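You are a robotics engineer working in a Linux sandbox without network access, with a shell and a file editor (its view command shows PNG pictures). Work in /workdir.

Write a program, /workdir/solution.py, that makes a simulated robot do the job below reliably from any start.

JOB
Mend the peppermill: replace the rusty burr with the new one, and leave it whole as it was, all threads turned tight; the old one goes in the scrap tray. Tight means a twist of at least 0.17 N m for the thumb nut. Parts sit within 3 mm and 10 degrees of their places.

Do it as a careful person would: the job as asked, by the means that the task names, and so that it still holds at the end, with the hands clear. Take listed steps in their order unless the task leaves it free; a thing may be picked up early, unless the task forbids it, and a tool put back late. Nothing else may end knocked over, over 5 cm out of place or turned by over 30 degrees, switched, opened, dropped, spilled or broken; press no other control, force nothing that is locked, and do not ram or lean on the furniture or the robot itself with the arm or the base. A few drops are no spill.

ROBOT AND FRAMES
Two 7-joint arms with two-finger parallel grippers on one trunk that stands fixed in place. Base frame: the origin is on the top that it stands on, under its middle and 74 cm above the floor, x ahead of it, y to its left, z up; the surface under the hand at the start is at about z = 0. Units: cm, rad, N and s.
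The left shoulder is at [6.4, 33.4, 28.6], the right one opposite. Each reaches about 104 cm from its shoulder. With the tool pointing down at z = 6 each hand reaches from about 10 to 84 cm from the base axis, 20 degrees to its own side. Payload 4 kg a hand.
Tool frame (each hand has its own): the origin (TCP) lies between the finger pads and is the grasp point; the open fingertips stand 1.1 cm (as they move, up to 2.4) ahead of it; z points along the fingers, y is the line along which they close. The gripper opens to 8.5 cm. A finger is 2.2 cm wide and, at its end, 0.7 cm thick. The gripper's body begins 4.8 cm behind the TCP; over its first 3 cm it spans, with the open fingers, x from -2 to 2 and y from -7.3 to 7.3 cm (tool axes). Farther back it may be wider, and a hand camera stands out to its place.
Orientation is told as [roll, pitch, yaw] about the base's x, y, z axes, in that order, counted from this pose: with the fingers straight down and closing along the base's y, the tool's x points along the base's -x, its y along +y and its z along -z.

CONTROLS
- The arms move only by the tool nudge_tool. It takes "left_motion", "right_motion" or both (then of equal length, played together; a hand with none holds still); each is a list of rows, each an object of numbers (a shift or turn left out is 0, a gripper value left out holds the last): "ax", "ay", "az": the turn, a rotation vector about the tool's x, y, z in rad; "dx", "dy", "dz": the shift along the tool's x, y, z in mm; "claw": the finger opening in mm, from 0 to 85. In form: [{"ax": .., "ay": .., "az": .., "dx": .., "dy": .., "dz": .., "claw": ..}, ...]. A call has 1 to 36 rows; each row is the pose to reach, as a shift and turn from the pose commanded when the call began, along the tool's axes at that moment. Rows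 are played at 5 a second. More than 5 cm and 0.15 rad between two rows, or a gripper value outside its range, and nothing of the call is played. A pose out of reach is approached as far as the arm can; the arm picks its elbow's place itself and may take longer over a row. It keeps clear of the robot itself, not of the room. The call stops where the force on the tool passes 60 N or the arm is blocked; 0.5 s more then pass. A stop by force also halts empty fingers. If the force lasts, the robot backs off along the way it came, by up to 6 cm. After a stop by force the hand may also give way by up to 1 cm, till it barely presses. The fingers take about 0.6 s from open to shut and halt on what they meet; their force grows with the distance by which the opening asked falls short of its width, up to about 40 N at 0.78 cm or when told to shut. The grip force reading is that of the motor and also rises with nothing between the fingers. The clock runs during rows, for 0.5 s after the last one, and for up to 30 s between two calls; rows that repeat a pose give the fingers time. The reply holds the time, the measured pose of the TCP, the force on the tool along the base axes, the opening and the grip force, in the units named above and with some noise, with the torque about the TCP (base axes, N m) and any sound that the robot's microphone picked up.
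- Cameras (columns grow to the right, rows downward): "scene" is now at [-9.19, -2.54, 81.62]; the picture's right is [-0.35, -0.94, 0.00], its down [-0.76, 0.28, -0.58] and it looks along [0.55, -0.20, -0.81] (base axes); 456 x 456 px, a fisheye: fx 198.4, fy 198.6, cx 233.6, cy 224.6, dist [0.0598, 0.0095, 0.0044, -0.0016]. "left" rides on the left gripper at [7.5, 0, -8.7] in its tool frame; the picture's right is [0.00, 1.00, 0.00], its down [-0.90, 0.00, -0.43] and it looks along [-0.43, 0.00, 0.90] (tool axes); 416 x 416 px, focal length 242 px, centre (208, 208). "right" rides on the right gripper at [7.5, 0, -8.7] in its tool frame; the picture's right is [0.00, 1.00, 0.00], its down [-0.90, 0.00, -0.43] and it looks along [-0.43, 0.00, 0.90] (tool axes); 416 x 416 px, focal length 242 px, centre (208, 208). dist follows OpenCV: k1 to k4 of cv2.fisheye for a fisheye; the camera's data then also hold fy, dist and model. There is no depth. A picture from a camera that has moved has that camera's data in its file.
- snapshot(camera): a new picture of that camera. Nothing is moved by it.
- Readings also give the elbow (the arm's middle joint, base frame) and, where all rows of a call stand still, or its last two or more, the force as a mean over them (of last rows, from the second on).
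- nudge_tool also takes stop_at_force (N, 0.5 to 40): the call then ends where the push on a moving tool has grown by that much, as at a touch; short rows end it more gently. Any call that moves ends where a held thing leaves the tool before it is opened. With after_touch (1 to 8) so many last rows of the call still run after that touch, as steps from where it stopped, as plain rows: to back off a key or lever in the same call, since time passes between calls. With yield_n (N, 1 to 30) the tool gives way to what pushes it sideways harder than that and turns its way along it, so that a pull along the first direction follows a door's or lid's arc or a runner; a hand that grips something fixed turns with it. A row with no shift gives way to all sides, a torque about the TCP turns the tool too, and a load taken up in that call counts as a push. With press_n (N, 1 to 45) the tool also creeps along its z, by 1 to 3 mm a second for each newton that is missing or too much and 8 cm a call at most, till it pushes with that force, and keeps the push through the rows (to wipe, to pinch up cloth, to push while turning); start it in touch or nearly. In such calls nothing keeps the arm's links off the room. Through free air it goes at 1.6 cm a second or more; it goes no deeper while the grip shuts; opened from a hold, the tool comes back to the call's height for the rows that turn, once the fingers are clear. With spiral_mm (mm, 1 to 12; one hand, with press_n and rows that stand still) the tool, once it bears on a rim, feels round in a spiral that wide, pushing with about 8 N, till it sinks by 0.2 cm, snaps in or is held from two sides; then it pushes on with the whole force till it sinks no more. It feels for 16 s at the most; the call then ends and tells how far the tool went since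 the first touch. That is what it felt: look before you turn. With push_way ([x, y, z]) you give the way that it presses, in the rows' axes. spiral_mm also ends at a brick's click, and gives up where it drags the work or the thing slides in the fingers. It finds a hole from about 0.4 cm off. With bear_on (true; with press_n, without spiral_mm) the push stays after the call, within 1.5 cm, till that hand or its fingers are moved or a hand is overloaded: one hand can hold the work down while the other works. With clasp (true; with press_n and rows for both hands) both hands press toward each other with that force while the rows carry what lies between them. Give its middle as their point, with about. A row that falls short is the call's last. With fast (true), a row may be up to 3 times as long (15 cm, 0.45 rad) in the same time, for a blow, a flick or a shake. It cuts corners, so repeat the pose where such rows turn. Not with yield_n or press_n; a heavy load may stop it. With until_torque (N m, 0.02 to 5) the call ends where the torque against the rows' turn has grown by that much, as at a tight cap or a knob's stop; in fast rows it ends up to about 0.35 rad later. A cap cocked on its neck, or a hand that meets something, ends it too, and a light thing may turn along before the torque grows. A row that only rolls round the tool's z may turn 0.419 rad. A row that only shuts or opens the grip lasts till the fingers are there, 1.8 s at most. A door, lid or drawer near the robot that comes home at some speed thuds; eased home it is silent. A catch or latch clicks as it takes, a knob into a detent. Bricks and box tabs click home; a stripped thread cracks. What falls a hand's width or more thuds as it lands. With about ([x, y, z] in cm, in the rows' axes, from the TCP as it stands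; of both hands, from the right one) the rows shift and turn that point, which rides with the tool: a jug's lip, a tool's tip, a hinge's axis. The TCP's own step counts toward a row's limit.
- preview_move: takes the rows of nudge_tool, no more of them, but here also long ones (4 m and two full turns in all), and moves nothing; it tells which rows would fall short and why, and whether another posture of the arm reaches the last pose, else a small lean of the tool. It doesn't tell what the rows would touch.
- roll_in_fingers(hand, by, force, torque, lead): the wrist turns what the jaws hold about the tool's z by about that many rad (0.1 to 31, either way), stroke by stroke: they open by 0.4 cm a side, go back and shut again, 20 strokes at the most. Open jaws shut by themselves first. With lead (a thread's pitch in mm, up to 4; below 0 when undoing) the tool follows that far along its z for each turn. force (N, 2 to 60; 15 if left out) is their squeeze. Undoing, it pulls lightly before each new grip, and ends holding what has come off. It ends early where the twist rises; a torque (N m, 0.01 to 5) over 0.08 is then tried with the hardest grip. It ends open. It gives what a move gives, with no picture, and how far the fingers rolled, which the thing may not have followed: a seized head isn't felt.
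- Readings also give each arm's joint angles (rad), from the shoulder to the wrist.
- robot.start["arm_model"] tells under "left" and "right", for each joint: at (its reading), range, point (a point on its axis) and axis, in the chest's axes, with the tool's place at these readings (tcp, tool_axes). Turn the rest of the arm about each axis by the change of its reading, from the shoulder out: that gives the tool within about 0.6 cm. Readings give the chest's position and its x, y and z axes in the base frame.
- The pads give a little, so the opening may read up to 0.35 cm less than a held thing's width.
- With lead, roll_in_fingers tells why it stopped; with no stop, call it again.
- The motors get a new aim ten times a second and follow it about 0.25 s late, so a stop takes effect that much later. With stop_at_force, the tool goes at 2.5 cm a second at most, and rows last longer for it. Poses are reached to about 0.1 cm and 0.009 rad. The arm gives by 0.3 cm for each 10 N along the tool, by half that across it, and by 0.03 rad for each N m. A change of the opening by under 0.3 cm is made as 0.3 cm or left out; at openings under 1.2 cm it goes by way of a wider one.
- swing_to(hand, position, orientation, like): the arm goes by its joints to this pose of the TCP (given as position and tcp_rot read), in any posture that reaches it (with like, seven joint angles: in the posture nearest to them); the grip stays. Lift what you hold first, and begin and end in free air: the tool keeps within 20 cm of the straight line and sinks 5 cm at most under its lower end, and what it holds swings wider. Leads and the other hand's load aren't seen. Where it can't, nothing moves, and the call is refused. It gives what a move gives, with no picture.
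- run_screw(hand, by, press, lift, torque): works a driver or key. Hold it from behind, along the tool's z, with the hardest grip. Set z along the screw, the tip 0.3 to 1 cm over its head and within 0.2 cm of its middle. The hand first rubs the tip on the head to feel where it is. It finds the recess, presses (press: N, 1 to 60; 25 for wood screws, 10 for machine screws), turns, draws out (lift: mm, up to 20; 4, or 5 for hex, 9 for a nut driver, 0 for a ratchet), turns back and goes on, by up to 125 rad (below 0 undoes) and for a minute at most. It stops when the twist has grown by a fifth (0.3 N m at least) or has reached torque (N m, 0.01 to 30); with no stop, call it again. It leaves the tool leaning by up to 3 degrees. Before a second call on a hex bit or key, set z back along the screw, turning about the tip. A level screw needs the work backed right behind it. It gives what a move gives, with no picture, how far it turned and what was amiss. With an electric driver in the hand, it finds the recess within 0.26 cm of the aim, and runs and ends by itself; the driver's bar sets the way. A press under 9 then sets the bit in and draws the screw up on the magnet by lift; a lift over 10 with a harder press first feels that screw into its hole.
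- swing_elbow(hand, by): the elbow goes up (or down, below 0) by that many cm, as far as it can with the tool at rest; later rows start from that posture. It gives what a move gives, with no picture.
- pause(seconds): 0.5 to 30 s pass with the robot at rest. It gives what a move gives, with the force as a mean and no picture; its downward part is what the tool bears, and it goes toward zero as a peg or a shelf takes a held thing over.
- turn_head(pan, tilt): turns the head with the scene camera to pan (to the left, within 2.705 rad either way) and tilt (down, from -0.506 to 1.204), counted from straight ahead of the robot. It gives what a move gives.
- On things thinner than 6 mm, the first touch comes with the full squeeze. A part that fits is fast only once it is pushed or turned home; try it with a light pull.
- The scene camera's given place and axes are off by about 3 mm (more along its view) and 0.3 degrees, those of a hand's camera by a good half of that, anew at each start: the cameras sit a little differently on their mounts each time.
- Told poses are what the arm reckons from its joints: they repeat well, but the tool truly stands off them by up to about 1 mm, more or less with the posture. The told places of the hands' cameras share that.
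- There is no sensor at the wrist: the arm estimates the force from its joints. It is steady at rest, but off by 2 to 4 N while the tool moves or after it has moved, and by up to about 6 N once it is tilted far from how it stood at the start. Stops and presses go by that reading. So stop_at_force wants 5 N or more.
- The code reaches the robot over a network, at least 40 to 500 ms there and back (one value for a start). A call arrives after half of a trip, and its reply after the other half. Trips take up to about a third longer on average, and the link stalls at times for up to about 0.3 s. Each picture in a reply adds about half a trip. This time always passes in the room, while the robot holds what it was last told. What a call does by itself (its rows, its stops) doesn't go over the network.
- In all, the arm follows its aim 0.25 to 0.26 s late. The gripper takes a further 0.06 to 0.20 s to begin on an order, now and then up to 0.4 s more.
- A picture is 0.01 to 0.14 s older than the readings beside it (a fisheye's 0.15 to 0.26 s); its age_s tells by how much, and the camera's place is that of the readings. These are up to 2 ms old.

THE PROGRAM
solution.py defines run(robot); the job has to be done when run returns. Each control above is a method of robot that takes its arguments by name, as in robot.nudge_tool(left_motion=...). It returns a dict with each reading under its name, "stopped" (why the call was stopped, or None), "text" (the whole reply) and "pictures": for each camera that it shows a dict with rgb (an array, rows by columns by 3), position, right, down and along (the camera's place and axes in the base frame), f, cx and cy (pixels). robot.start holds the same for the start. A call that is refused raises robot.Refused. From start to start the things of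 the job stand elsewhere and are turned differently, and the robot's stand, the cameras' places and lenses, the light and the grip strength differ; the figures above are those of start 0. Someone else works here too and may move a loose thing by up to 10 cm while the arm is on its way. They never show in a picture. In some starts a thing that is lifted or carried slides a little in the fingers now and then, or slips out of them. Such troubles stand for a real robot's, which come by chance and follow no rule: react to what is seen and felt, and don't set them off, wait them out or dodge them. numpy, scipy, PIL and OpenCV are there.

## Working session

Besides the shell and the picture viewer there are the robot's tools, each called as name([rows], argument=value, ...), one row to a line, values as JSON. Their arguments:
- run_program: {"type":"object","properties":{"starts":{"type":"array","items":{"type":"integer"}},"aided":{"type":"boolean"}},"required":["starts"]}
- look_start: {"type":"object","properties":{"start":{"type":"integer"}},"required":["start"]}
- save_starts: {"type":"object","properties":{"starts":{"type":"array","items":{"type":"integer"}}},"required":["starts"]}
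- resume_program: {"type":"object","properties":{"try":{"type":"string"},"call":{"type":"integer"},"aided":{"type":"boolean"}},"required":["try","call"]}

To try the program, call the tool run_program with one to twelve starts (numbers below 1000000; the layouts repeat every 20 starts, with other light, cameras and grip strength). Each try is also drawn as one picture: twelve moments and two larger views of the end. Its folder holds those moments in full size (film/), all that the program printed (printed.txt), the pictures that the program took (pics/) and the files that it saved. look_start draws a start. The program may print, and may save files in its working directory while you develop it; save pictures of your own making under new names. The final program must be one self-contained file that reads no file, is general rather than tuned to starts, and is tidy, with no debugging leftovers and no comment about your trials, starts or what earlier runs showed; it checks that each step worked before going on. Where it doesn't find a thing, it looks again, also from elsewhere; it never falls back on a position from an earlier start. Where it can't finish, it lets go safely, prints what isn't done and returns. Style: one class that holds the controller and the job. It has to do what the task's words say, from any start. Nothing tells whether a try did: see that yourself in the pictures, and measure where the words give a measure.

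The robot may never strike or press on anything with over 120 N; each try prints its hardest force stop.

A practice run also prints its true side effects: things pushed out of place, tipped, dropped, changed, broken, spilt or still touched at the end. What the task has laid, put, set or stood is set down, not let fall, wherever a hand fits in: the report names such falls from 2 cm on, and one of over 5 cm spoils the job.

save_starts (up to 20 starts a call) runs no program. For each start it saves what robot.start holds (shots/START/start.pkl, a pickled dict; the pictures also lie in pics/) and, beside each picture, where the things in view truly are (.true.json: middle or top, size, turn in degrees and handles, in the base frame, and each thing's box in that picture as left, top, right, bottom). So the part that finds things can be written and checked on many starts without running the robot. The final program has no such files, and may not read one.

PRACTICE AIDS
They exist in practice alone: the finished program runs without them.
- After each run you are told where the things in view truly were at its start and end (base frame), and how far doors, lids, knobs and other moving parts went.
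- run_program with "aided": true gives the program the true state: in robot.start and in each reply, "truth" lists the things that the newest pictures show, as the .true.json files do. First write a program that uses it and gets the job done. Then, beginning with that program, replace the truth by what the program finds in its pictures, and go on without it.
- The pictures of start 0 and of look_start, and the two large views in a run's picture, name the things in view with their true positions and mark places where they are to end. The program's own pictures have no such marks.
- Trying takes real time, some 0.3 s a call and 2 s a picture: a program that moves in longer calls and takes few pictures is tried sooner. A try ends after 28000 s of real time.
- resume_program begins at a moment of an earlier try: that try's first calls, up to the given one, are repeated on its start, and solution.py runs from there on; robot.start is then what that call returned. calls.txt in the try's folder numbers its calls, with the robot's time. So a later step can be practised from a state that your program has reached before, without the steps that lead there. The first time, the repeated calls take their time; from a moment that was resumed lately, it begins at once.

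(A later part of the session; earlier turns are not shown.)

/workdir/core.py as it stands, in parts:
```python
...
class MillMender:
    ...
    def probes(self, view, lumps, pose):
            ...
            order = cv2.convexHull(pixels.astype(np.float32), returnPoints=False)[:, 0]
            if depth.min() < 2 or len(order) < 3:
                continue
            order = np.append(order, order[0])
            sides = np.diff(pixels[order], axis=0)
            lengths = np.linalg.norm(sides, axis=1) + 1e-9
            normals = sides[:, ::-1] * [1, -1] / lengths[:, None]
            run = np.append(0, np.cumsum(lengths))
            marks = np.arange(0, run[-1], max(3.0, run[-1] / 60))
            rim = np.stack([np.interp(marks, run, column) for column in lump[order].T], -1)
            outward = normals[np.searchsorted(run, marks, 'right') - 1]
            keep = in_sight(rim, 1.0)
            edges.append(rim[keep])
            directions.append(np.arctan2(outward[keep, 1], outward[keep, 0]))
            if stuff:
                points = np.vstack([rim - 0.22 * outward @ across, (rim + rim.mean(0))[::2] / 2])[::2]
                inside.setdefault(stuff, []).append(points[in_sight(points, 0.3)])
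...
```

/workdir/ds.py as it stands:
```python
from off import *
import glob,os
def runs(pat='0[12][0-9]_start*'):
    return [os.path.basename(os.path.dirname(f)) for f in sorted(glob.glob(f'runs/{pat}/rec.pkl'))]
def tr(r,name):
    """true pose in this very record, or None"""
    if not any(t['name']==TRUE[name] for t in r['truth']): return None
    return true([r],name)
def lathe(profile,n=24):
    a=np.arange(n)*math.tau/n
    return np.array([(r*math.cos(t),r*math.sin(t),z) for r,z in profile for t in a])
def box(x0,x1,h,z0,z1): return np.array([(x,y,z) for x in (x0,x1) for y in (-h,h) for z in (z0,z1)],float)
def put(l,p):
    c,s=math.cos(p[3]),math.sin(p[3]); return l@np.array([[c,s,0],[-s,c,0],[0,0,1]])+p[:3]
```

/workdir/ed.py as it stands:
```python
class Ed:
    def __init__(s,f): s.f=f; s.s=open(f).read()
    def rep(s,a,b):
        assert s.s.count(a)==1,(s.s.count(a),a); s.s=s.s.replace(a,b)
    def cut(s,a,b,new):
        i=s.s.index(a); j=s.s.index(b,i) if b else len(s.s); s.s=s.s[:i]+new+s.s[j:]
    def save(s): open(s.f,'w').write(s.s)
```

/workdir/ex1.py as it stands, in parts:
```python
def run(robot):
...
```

```bash
cd /workdir && python3 - <<'EOF'
from ed import Ed
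e=Ed('core.py')
e.rep("marks = np.arange(0, run[-1], max(3.0, run[-1] / 60))","marks = np.linspace(0, run[-1], int(np.clip(run[-1] / 3, 6, 60)), endpoint=False)")
e.save()
EOF
python3 p1.py
```

```text
022_start102 4 mill err [-0.18  0.14] shift [-0.1   0.04] res 0.1 yaw [ 0.6  0.9 -0.7  1.4] sc [0.5  0.5  0.45 0.46]
022_start103 4 mill err [-0.21 -0.1 ] shift [-0.06 -0.07] res 0.04 yaw [ 0.5 -0.   0.8  1. ] sc [0.47 0.49 0.48 0.46]
022_start104 4 mill err [0.27 0.02] shift [0.17 0.  ] res 0.06 yaw [0.6 1.2 0.5 0.2] sc [0.49 0.49 0.51 0.52]
022_start106 4 mill err [-0.12 -0.09] shift [ 0.08 -0.19] res 0.07 yaw [ 1.2  1.2 -0.3 -0. ] sc [0.46 0.46 0.49 0.48]
022_start110 4 mill err [-0.08  0.07] shift [-0.1   0.06] res 0.07 yaw [0.4 0.1 0.6 0.7] sc [0.53 0.54 0.5  0.49]
022_start111 4 mill err [ 0.02 -0.03] shift [-0.04 -0.09] res 0.1 yaw [ 0.3  0.2 -0.5  0.8] sc [0.52 0.53 0.51 0.5 ]
022_start117 4 mill err [-0.18 -0.  ] shift [-0.34  0.12] res 0.06 yaw [-0.4  0.   0.4  1.3] sc [0.54 0.52 0.5  0.5 ]
022_start118 4 mill err [ 0.01 -0.14] shift [-0.14 -0.03] res 0.06 yaw [-0.2 -0.7  0.1  1. ] sc [0.52 0.5  0.48 0.47]
019_start21 4 mill err [-0.06 -0.01] shift [-0.21 -0.19] res 0.05 yaw [0.1 0.1 1.1 1.4] sc [0.49 0.49 0.46 0.45]
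019_start25 4 mill err [-0.09  0.02] shift [-0.04 -0.13] res 0.05 yaw [0.5 0.8 0.5 0.1] sc [0.48 0.48 0.51 0.51]
019_start29 4 mill err [-0.04  0.18] shift [-0.12  0.08] res 0.05 yaw [-0.3  0.5  1.   1.8] sc [0.49 0.5  0.46 0.44]
016_start0 4 mill err [-0.05 -0.05] shift [-0.01  0.06] res 0.04 yaw [ 0.   1.   0.3 -0. ] sc [0.52 0.51 0.55 0.54]
016_start1 4 mill err [-0.01  0.13] shift [0.24 0.08] res 0.05 yaw [ 0.1 -0.2  0.5  1.1] sc [0.48 0.5  0.46 0.46]
016_start13 4 mill err [-0.08  0.08] shift [-0.14  0.07] res 0.07 yaw [0.  0.2 0.6 0.8] sc [0.5  0.5  0.47 0.45]
016_start17 4 mill err [-0.07  0.12] shift [ 0.04 -0.02] res 0.04 yaw [-0.2  0.2 -0.2  1. ] sc [0.52 0.51 0.47 0.49]
016_start18 4 mill err [0.04 0.07] shift [ 0.07 -0.2 ] res 0.08 yaw [-0.1  0.6  0.8  1.7] sc [0.54 0.5  0.46 0.47]
016_start5 4 mill err [ 0.11 -0.11] shift [0.07 0.14] res 0.06 yaw [0.5 1.1 0.6 0.6] sc [0.51 0.5  0.54 0.52]
016_start7 4 mill err [-0.02 -0.09] shift [0.06 0.2 ] res 0.04 yaw [0.  0.1 0.3 1. ] sc [0.49 0.47 0.49 0.44]
016_start9 4 mill err [-0.06  0.07] shift [ 0.11 -0.12] res 0.09 yaw [-0.3  0.1  0.4  1. ] sc [0.49 0.5  0.48 0.48]
0.4926278591156006
```

```bash
cd /workdir && ls && wc -l core.py dev.py && sed -n 1,330p core.py
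```

```text
c1.py
c2.py
core.py
dev.py
ds.py
ed.py
ex1.py
ex2.py
k0.py
k1.py
kin.py
lib.py
lk.py
mont.py
o2.py
off.py
ov.py
p1.py
pics
runs
shots
sim.py
solution.py
start0
v
vis.py
  884 core.py
  169 dev.py
 1053 total
"""Mend the peppermill: take it apart, swap its burr and build it up again."""
import itertools
import math
from collections import namedtuple

import cv2
import numpy as np
from scipy import ndimage
from scipy.spatial.transform import Rotation

# Lengths are in cm. A tool pose is (x, y, z, yaw, tilt); a thing's pose is (x, y, z, yaw) of its underside.
SIDE = {'left': 1, 'right': -1}
SHOULDER = np.array([6.0, 33.0, 28.6])
TOOL_LENGTH = 31.0
UPPER_ARM, FOREARM = 42.1, 31.4
WRIST_RANGE = (26.0, 72.8)
WIDE = 8.5

# seat: the underside's height on the mill; grip: the TCP's height over the underside; back: how far the TCP stands
# short of the part's axis; claw: the opening to come down with; width: the opening that holds it.
BURR = dict(seat=8.7, grip=2.65, back=0.55, tilt=0.55, claw=4.1, width=3.25, radius=1.7, height=2.7)
PARTS = {
    'nut': dict(seat=19.7, grip=2.8, back=0, tilt=0, claw=4.2, width=2.45, radius=1.3, height=2.2),
    'crank': dict(seat=18.5, grip=2.5, back=0, tilt=0, claw=3.6, width=1.9, radius=1.4, height=3.7),
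    'cover': dict(seat=15.4, grip=2.6, back=0, tilt=0, claw=7.4, width=5.55, radius=2.8, height=3.0),
    'barrel': dict(seat=8.0, grip=8.4, back=0, tilt=0, claw=7.4, width=5.3, radius=2.7, height=8.0),
    'old burr': BURR,
    'new burr': BURR,
}
SHAFT_TOP = 20.6
KNOB_REACH = 7.5
PITCH = 0.1
THREAD = 6 * math.tau
STROKE = 4.8

# An upright solid: a rectangle with these half sides, turned by yaw and grown by radius. The robot's stand is some.
Solid = namedtuple('Solid', 'x y radius bottom top half yaw', defaults=((0, 0), 0))
STAND = ([Solid(0, 0, 4.8, 0, 9), Solid(-2, 0, 3, 8, 12.5, (7, 0)), Solid(6, 33, 5.5, 0, 35), Solid(6, -33, 5.5, 0, 35)]
         + [Solid(-2 - 0.21 * (z - 6), 0, 2.7, z, z + 8) for z in range(10, 66, 8)])


def lathe(*profile, x=0.0):
    """Points on a turned shape, from pairs (radius, height)."""
    angles = np.arange(24) * math.tau / 24
    return np.array([(x + r * math.cos(a), r * math.sin(a), z) for r, z in profile for a in angles])


def block(back, front, half, *heights):
    return np.array(list(itertools.product((back, front), (-half, half), heights)), float)


# What things look like: convex lumps, each with the stuff whose colour it shows, if that is telling.
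BURR_BODY = lathe((1.65, 0), (1.65, 0.7), (0.9, 2.7))
LOOKS = {
    'nut': [(lathe((1.25, 0), (1.25, 1.2), (1.1, 1.65), (0.7, 2.02), (0.1, 2.2)), 'brass')],
    'crank': [(lathe((0.45, 1.0), (0.85, 2.2), (0.8, 3.0), (0.45, 3.7), x=KNOB_REACH), 'rust'),
              (block(-0.35, 0.35, 0.35, 1.201), None), (block(-0.95, 0.95, 0.95, 0, 1.2), 'brass'),
              (block(0.95, 7.9, 0.55, 0.5, 1.0), 'brass')],
    'cover': [(lathe((0.55, 3.001)), None),
              (lathe((2.1, 0), (2.8, 0.6), (2.8, 1.2), (2.45, 1.9), (1.7, 2.6), (0.6, 3.0)), 'brass')],
    'barrel': [(lathe((2.2, 8.002)), None), (lathe((2.67, 8.001)), 'brass'), (lathe((2.67, 0), (2.67, 8)), 'brass')],
    'old burr': [(lathe((0.47, 2.701)), None), (BURR_BODY, 'rust')],
    'new burr': [(lathe((0.47, 2.702)), 'dark'), (lathe((0.9, 2.701)), 'grey'), (BURR_BODY, None)],
    'mill': [(lathe((0.3, 19.7), (0.3, SHAFT_TOP)), None), (lathe((0.4, 18.4), (0.4, 19.6)), None),
             (lathe((0.4, 8.7), (0.4, 18.3)), None), (lathe((2.15, 8), (2.15, 8.7)), None),
             (lathe((2.67, 1.8), (2.67, 8)), 'brass'), (lathe((3.9, 1.6), (3.9, 1.8)), 'brass'),
             (block(-6, 6, 6, 0, 1.6), 'plinth')],
    'tray': [(np.vstack([block(-5, 5, 4.4, 0, 2.2), block(-4.4, 4.4, 5, 0, 2.2)]), 'red')],
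}
STUFFS = ('brass', 'rust', 'red', 'grey', 'dark', 'plinth', 'wood')

# The map of the table top, and the height given to whatever unknown thing stands on it.
CELL = 0.4
CORNER = np.array([-26.0, -72.0])
CELLS = (330, 360)
OBSTACLE_HEIGHT = 27.5


class MillMender:
    def __init__(self, robot):
        self.robot = robot
        self.state = robot.start
        self.aim, self.yaw, self.claw = {}, {}, {}
        for hand in SIDE:
            self.claw[hand] = self.state[hand + '_gripper_width']
            self.resync(hand)
        self.things = {}
        self.held = None
        self.lens_shift = {}
        self.ground = np.dstack([CORNER + CELL * np.stack(np.indices(CELLS), -1), np.zeros(CELLS)])
        self.tally = {key: np.zeros(CELLS, np.float32) for key in ('pale', 'wood', 'grain', 'grain squared')}
        self.maps = None
        self.charted = []
        self.hand = None
        self.engaged = THREAD
        self.home_yaw = {}

    # ---------------------------------------------------------------- poses

    @staticmethod
    def axes(poses):
        """The tool's axes, as columns, for one pose or many."""
        poses = np.asarray(poses, float)
        c, s, ct, st = np.cos(poses[..., 3]), np.sin(poses[..., 3]), np.cos(poses[..., 4]), np.sin(poses[..., 4])
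        return np.stack([np.stack([-ct * c, -s, st * c], -1), np.stack([-ct * s, c, st * s], -1),
                         np.stack([-st, 0 * c, -ct], -1)], -2)

    def wrist(self, hand, poses):
        """From the shoulder to the wrist."""
        poses = np.asarray(poses, float)
        return poses[..., :3] - TOOL_LENGTH * self.axes(poses)[..., 2] - SHOULDER * [1, SIDE[hand], 1]

    def bearing(self, hand, poses):
        arm = self.wrist(hand, poses)
        return np.arctan2(arm[..., 1], arm[..., 0])

    def unwind(self, hand, pose):
        """The same pose, its yaw counted so that the last joint stays within its travel."""
        pose = np.array(pose, float)
        bearing = self.bearing(hand, pose)
        pose[3] = bearing + (pose[3] - bearing) % math.tau
        return pose

    def measured(self, hand):
        turn = Rotation.from_euler('xyz', self.state[hand + '_tcp_rot']).as_matrix()
        return np.array(self.state[hand + '_position'], float), turn * [-1, 1, -1]

    def resync(self, hand):
        """Takes the measured pose as the commanded one; the last joint tells how far the wrist is wound."""
        self.aim[hand], self.yaw[hand] = self.measured(hand), 0.0
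        wound = SIDE[hand] * self.state[hand + '_joint angles'][6]
        self.yaw[hand] = self.bearing(hand, self.pose(hand)) + math.pi - wound
        self.yaw[hand] = self.pose(hand)[3]

    def pose(self, hand):
        place, frame = self.aim[hand]
        yaw = self.yaw[hand] + math.remainder(math.atan2(-frame[0, 1], frame[1, 1]) - self.yaw[hand], math.tau)
        return np.array([*place, yaw, math.atan2(-frame[2, 0], -frame[2, 2])])

    @staticmethod
    def raised(pose, by):
        return np.asarray(pose, float) + [0, 0, by, 0, 0]

    # ---------------------------------------------------------------- moving

    def call(self, control, **arguments):
        self.state = getattr(self.robot, control)(**arguments)
        return self.state

    def rows(self, hand, poses, claw=None):
        place, frame = self.aim[hand]
        shifts = 10 * (poses[:, :3] - place) @ frame
        turns = Rotation.from_matrix(frame.T @ self.axes(poses)).as_rotvec()
        rows = [dict(zip(('dx', 'dy', 'dz', 'ax', 'ay', 'az'), map(float, (*shift, *turn))))
                for shift, turn in zip(shifts, turns)]
        return rows if claw is None else [dict(row, claw=10 * claw) for row in rows]

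    def move(self, hand, goal, step=4.0, claw=None, **options):
        """Goes straight to a pose; tells whether it got there without a stop."""
        start, goal = self.pose(hand), np.asarray(goal, float)
        length = np.linalg.norm(goal[:3] - start[:3])
        turn = math.hypot(*(goal[3:] - start[3:]))
        count = max(1, math.ceil(max(length / step, turn / 0.13)))
        poses = np.linspace(start, goal, count + 1)[1:]
        if claw is not None:
            self.claw[hand] = claw
        for chunk in np.array_split(poses, math.ceil(count / (22 if turn > 2.8 else 36))):
            reply = self.call('nudge_tool', **{hand + '_motion': self.rows(hand, chunk, claw)}, **options)
            place, frame = self.measured(hand)
            end = chunk[-1]
            on_line = "on the row's line" in (reply['stopped'] or '')
            if on_line:
                share = (place - start[:3]) @ (goal[:3] - start[:3]) / max(length, 1e-6) ** 2
                end = start + share * (goal - start)
            self.aim[hand], self.yaw[hand] = (end[:3], self.axes(end)), end[3]
            astray = (np.linalg.norm(place - end[:3]) > 0.5
                      or Rotation.from_matrix(frame.T @ self.axes(end)).magnitude() > 0.05)
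            if astray or reply['stopped'] and not on_line:
                self.resync(hand)
            if astray or reply['stopped']:
                return False
        return True

    def set_claw(self, hand, opening):
        self.claw[hand] = opening
        self.call('nudge_tool', **{hand + '_motion': [{'claw': 10 * opening}]})
        return self.state[hand + '_gripper_width']

    def in_reach(self, hand, way):
        """Asks the robot whether the arm can follow these poses from where it is."""
        way = np.array([self.pose(hand), *way])
        legs = [np.linspace(a, b, 2 + int(abs(b[3] - a[3]) / 1.5))[1:]
                for a, b in zip(way, way[1:]) if not np.allclose(a, b)]
        if not legs:
            return True
        try:
            reply = self.robot.preview_move(**{hand + '_motion': self.rows(hand, np.vstack(legs))})
        except self.robot.Refused:
            return False
        self.why = reply['text']
        return 'fall short' not in reply['text']

    # ---------------------------------------------------------------- planning

    def solids(self, name):
        x, y, z, yaw = self.things[name]
        if name == 'mill':
            return [Solid(x, y, 0.2, 0, 1.8, (6, 6), yaw), Solid(x, y, 3.0, 0, 8.7), Solid(x, y, 0.5, 0, SHAFT_TOP)]
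        if name == 'tray':
            return [Solid(x, y, 0.6, 0, 2.2, (4.5, 4.5), yaw)]
        if name == 'crank':
            dx, dy = KNOB_REACH * math.cos(yaw), KNOB_REACH * math.sin(yaw)
            return [Solid(x + dx / 2, y + dy / 2, 1.2, z, z + 1.2, (KNOB_REACH / 2, 0), yaw),
                    Solid(x + dx, y + dy, 1.2, z, z + 3.7)]
        return [Solid(x, y, PARTS[name]['radius'], z, z + PARTS[name]['height'])]

    @staticmethod
    def beside(solid, points):
        """How far points lie outside a solid, seen from above."""
        dx, dy, c, s = points[..., 0] - solid.x, points[..., 1] - solid.y, math.cos(solid.yaw), math.sin(solid.yaw)
        return np.hypot(np.maximum(np.abs(c * dx + s * dy) - solid.half[0], 0),
                        np.maximum(np.abs(c * dy - s * dx) - solid.half[1], 0)) - solid.radius

    def table_maps(self):
        """For each cell, the distance to the nearest unknown thing, and to the edge of the bare table top.

        The top is where the wood's grain falls on itself from all sides; the floor beyond it shifts.
        """
        if self.maps is None:
            pale, wood, grain = (self.tally[key] for key in ('pale', 'wood', 'grain'))
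            agreement = (cv2.GaussianBlur(grain ** 2 - self.tally['grain squared'], (0, 0), 4)
                         / np.maximum(cv2.GaussianBlur(wood * (wood - 1), (0, 0), 4), 0.3))
            bare = (agreement > 0.15 + 0.5 / np.maximum(wood, 1)) & (wood >= 2)
            solid = ~bare & (pale >= 2) & (pale > wood)
            for known in STAND + [known for name in self.things for known in self.solids(name)]:
                solid &= self.beside(known, self.ground) > 1.5
            disc = cv2.getStructuringElement(cv2.MORPH_ELLIPSE, (13, 13))
            solid = cv2.morphologyEx(solid.astype(np.uint8), cv2.MORPH_CLOSE, disc)
            solid = cv2.morphologyEx(solid, cv2.MORPH_OPEN, disc, iterations=1)
            bare = cv2.morphologyEx(bare.astype(np.uint8), cv2.MORPH_OPEN, disc)
            bare = cv2.morphologyEx(bare, cv2.MORPH_CLOSE, disc) & (1 - solid)
            self.maps = [CELL * np.minimum(cv2.distanceTransform(mask, cv2.DIST_L2, 5), 99) for mask in (1 - solid, bare)]
        return self.maps

    def on_map(self, index, points):
        cells = np.moveaxis((np.asarray(points)[..., :2] - CORNER) / CELL, -1, 0)
        return ndimage.map_coordinates(self.table_maps()[index], cells, order=1, mode='nearest')

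    def hand_spheres(self, claw, load):
        """The hand and what it holds, as spheres (x, y, z, radius) in the tool's frame."""
        spheres = [(0, 0, z, 4.2) for z in (-9, -12.5, -16, -20, -24, -28, -32)] + [(8.2, 0, -9.7, 2.8)]
        for side in (1, -1):
            spheres += [(0, side * (claw / 2 + 0.2), 1.0, 1.2), (0, side * (claw / 2 + 1.0), -1.5, 1.6),
                        (0, side * (claw / 2 + 1.3), -4.3, 1.9), (0, side * 4.8, -7, 2.3),
                        (5.6, side * 2.2, -15, 3.2)]
        if load:
            part = PARTS[load['name']]
            spheres += [(0, 0, depth, part['radius']) for depth in
                        np.arange(part['grip'] - 0.6 * part['radius'], -1, -2.0)]
            if load['name'] == 'crank':
                spheres += [(-r * math.cos(load['turn']), 0, 1.3, 1.3) for r in (2.5, 5, KNOB_REACH)]
        return np.array(spheres)

    def clearance(self, poses, claw, load=None, ignore=()):
        """How far the hand stays from everything, for each pose."""
        poses = np.asarray(poses, float)
        spheres = self.hand_spheres(claw, load)
        points = poses[..., None, :3] + np.einsum('...ij,sj->...si', self.axes(poses), spheres[:, :3])
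        gap = np.hypot(self.on_map(0, points), np.maximum(points[..., 2] - OBSTACLE_HEIGHT, 0))
        skip = {*ignore, load and load['name']}
        solids = STAND + [solid for name in self.things if name not in skip for solid in self.solids(name)]
        for solid in solids:
            over = np.maximum(points[..., 2] - solid.top, solid.bottom - points[..., 2])
            gap = np.minimum(gap, np.hypot(np.maximum(self.beside(solid, points), 0), np.maximum(over, 0)))
        return (gap - spheres[:, 3]).min(-1)

    def overreach(self, hand, poses):
        span = np.linalg.norm(self.wrist(hand, poses), axis=-1)
        return np.maximum(0, np.maximum(WRIST_RANGE[0] - span, span - WRIST_RANGE[1]))

    def strain(self, hand, poses):
        """0 for an easy pose, more near the ends of the wrist's travel or beyond the arm's range."""
        poses = np.asarray(poses, float)
        arm, bearing = self.wrist(hand, poses), self.bearing(hand, poses)
        span = np.linalg.norm(arm, axis=-1)
        slope = np.arcsin(arm[..., 2] / span) - np.arccos(
            np.clip((FOREARM ** 2 + span ** 2 - UPPER_ARM ** 2) / (2 * FOREARM * span), -1, 1))
        forearm = np.stack([np.cos(slope) * np.cos(bearing), np.cos(slope) * np.sin(bearing), np.sin(slope)], -1)
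        bend = np.arccos(np.clip((forearm * self.axes(poses)[..., 2]).sum(-1), -1, 1))
        twist = np.abs(poses[..., 3] - bearing - math.pi)
        return 8 * np.maximum(twist - 2.3, 0) + 30 * np.maximum(bend - 1.8, 0) + 20 * self.overreach(hand, poses)

    def ways(self, hand, start, goals, claw, load=None):
        """Clear ways (up, across, down) from a pose to any of the goals (pose, cost), the cheapest first."""
        levels = (8, 14, 20, 27, 33, 39)
        ways, costs, owners = [], [], []
        for index, (goal, cost) in enumerate(goals):
            across = goal[:2] - start[:2]
            aside = np.array([-across[1], across[0]]) / max(np.linalg.norm(across), 1e-6)
            for rise, fall, swerve in itertools.product(
                    [start[2]] + [z for z in levels if z > start[2] + 2],
                    [goal[2]] + [z for z in levels if z > goal[2] + 2], (0, 12, -12, 24, -24)):
                up, over = self.raised(start, rise - start[2]), self.raised(goal, fall - goal[2])
                for share, height in ((0.5, (rise + fall) / 2), (0.5, max(rise, fall)), (0, rise), (1, fall)):
                    middle = up + share * (over - up)
                    middle[:3] = [*((up + over)[:2] / 2 + swerve * aside), height]
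                    ways.append([start, up, middle, over, goal])
                    costs.append(cost)
                    owners.append(index)
        if not ways:
            return
        ways = np.array(ways)
        legs = np.diff(ways, axis=1)
        effort = np.maximum(np.linalg.norm(legs[..., :3], axis=-1) / 20, np.abs(legs[..., 3]) / 0.9)
        costs = np.array(costs) + (effort + 0.4 * (effort > 0)).sum(1) + self.strain(hand, ways[:, 1:4]).sum(1) / 3
        beyond = self.overreach(hand, ways).max(1) > self.overreach(hand, start)
        order = [i for i in np.argsort(costs) if not beyond[i]]
        for margin in (3.0, 1.2):
            for first in range(0, len(order), 60):
                batch = order[first:first + 60]
                track = ways[batch, :-1, None] + legs[batch, :, None] * np.linspace(0, 1, 12)[:, None]
                track = track.reshape(len(batch), -1, 5)
                gaps = self.clearance(track, claw, load)
                need = np.minimum(margin, np.minimum(gaps[:, 0], gaps[:, -1]) - 0.15)
                for i in itertools.compress(batch, gaps.min(1) > need):
                    yield owners[i], ways[i, 1:]

    def find_way(self, hand, goals, claw, load=None, lead=()):
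        """A way that is clear and in reach. Goals are (poses to run through, cost); lead is a way that comes first."""
        start = lead[-1] if len(lead) else self.pose(hand)
```

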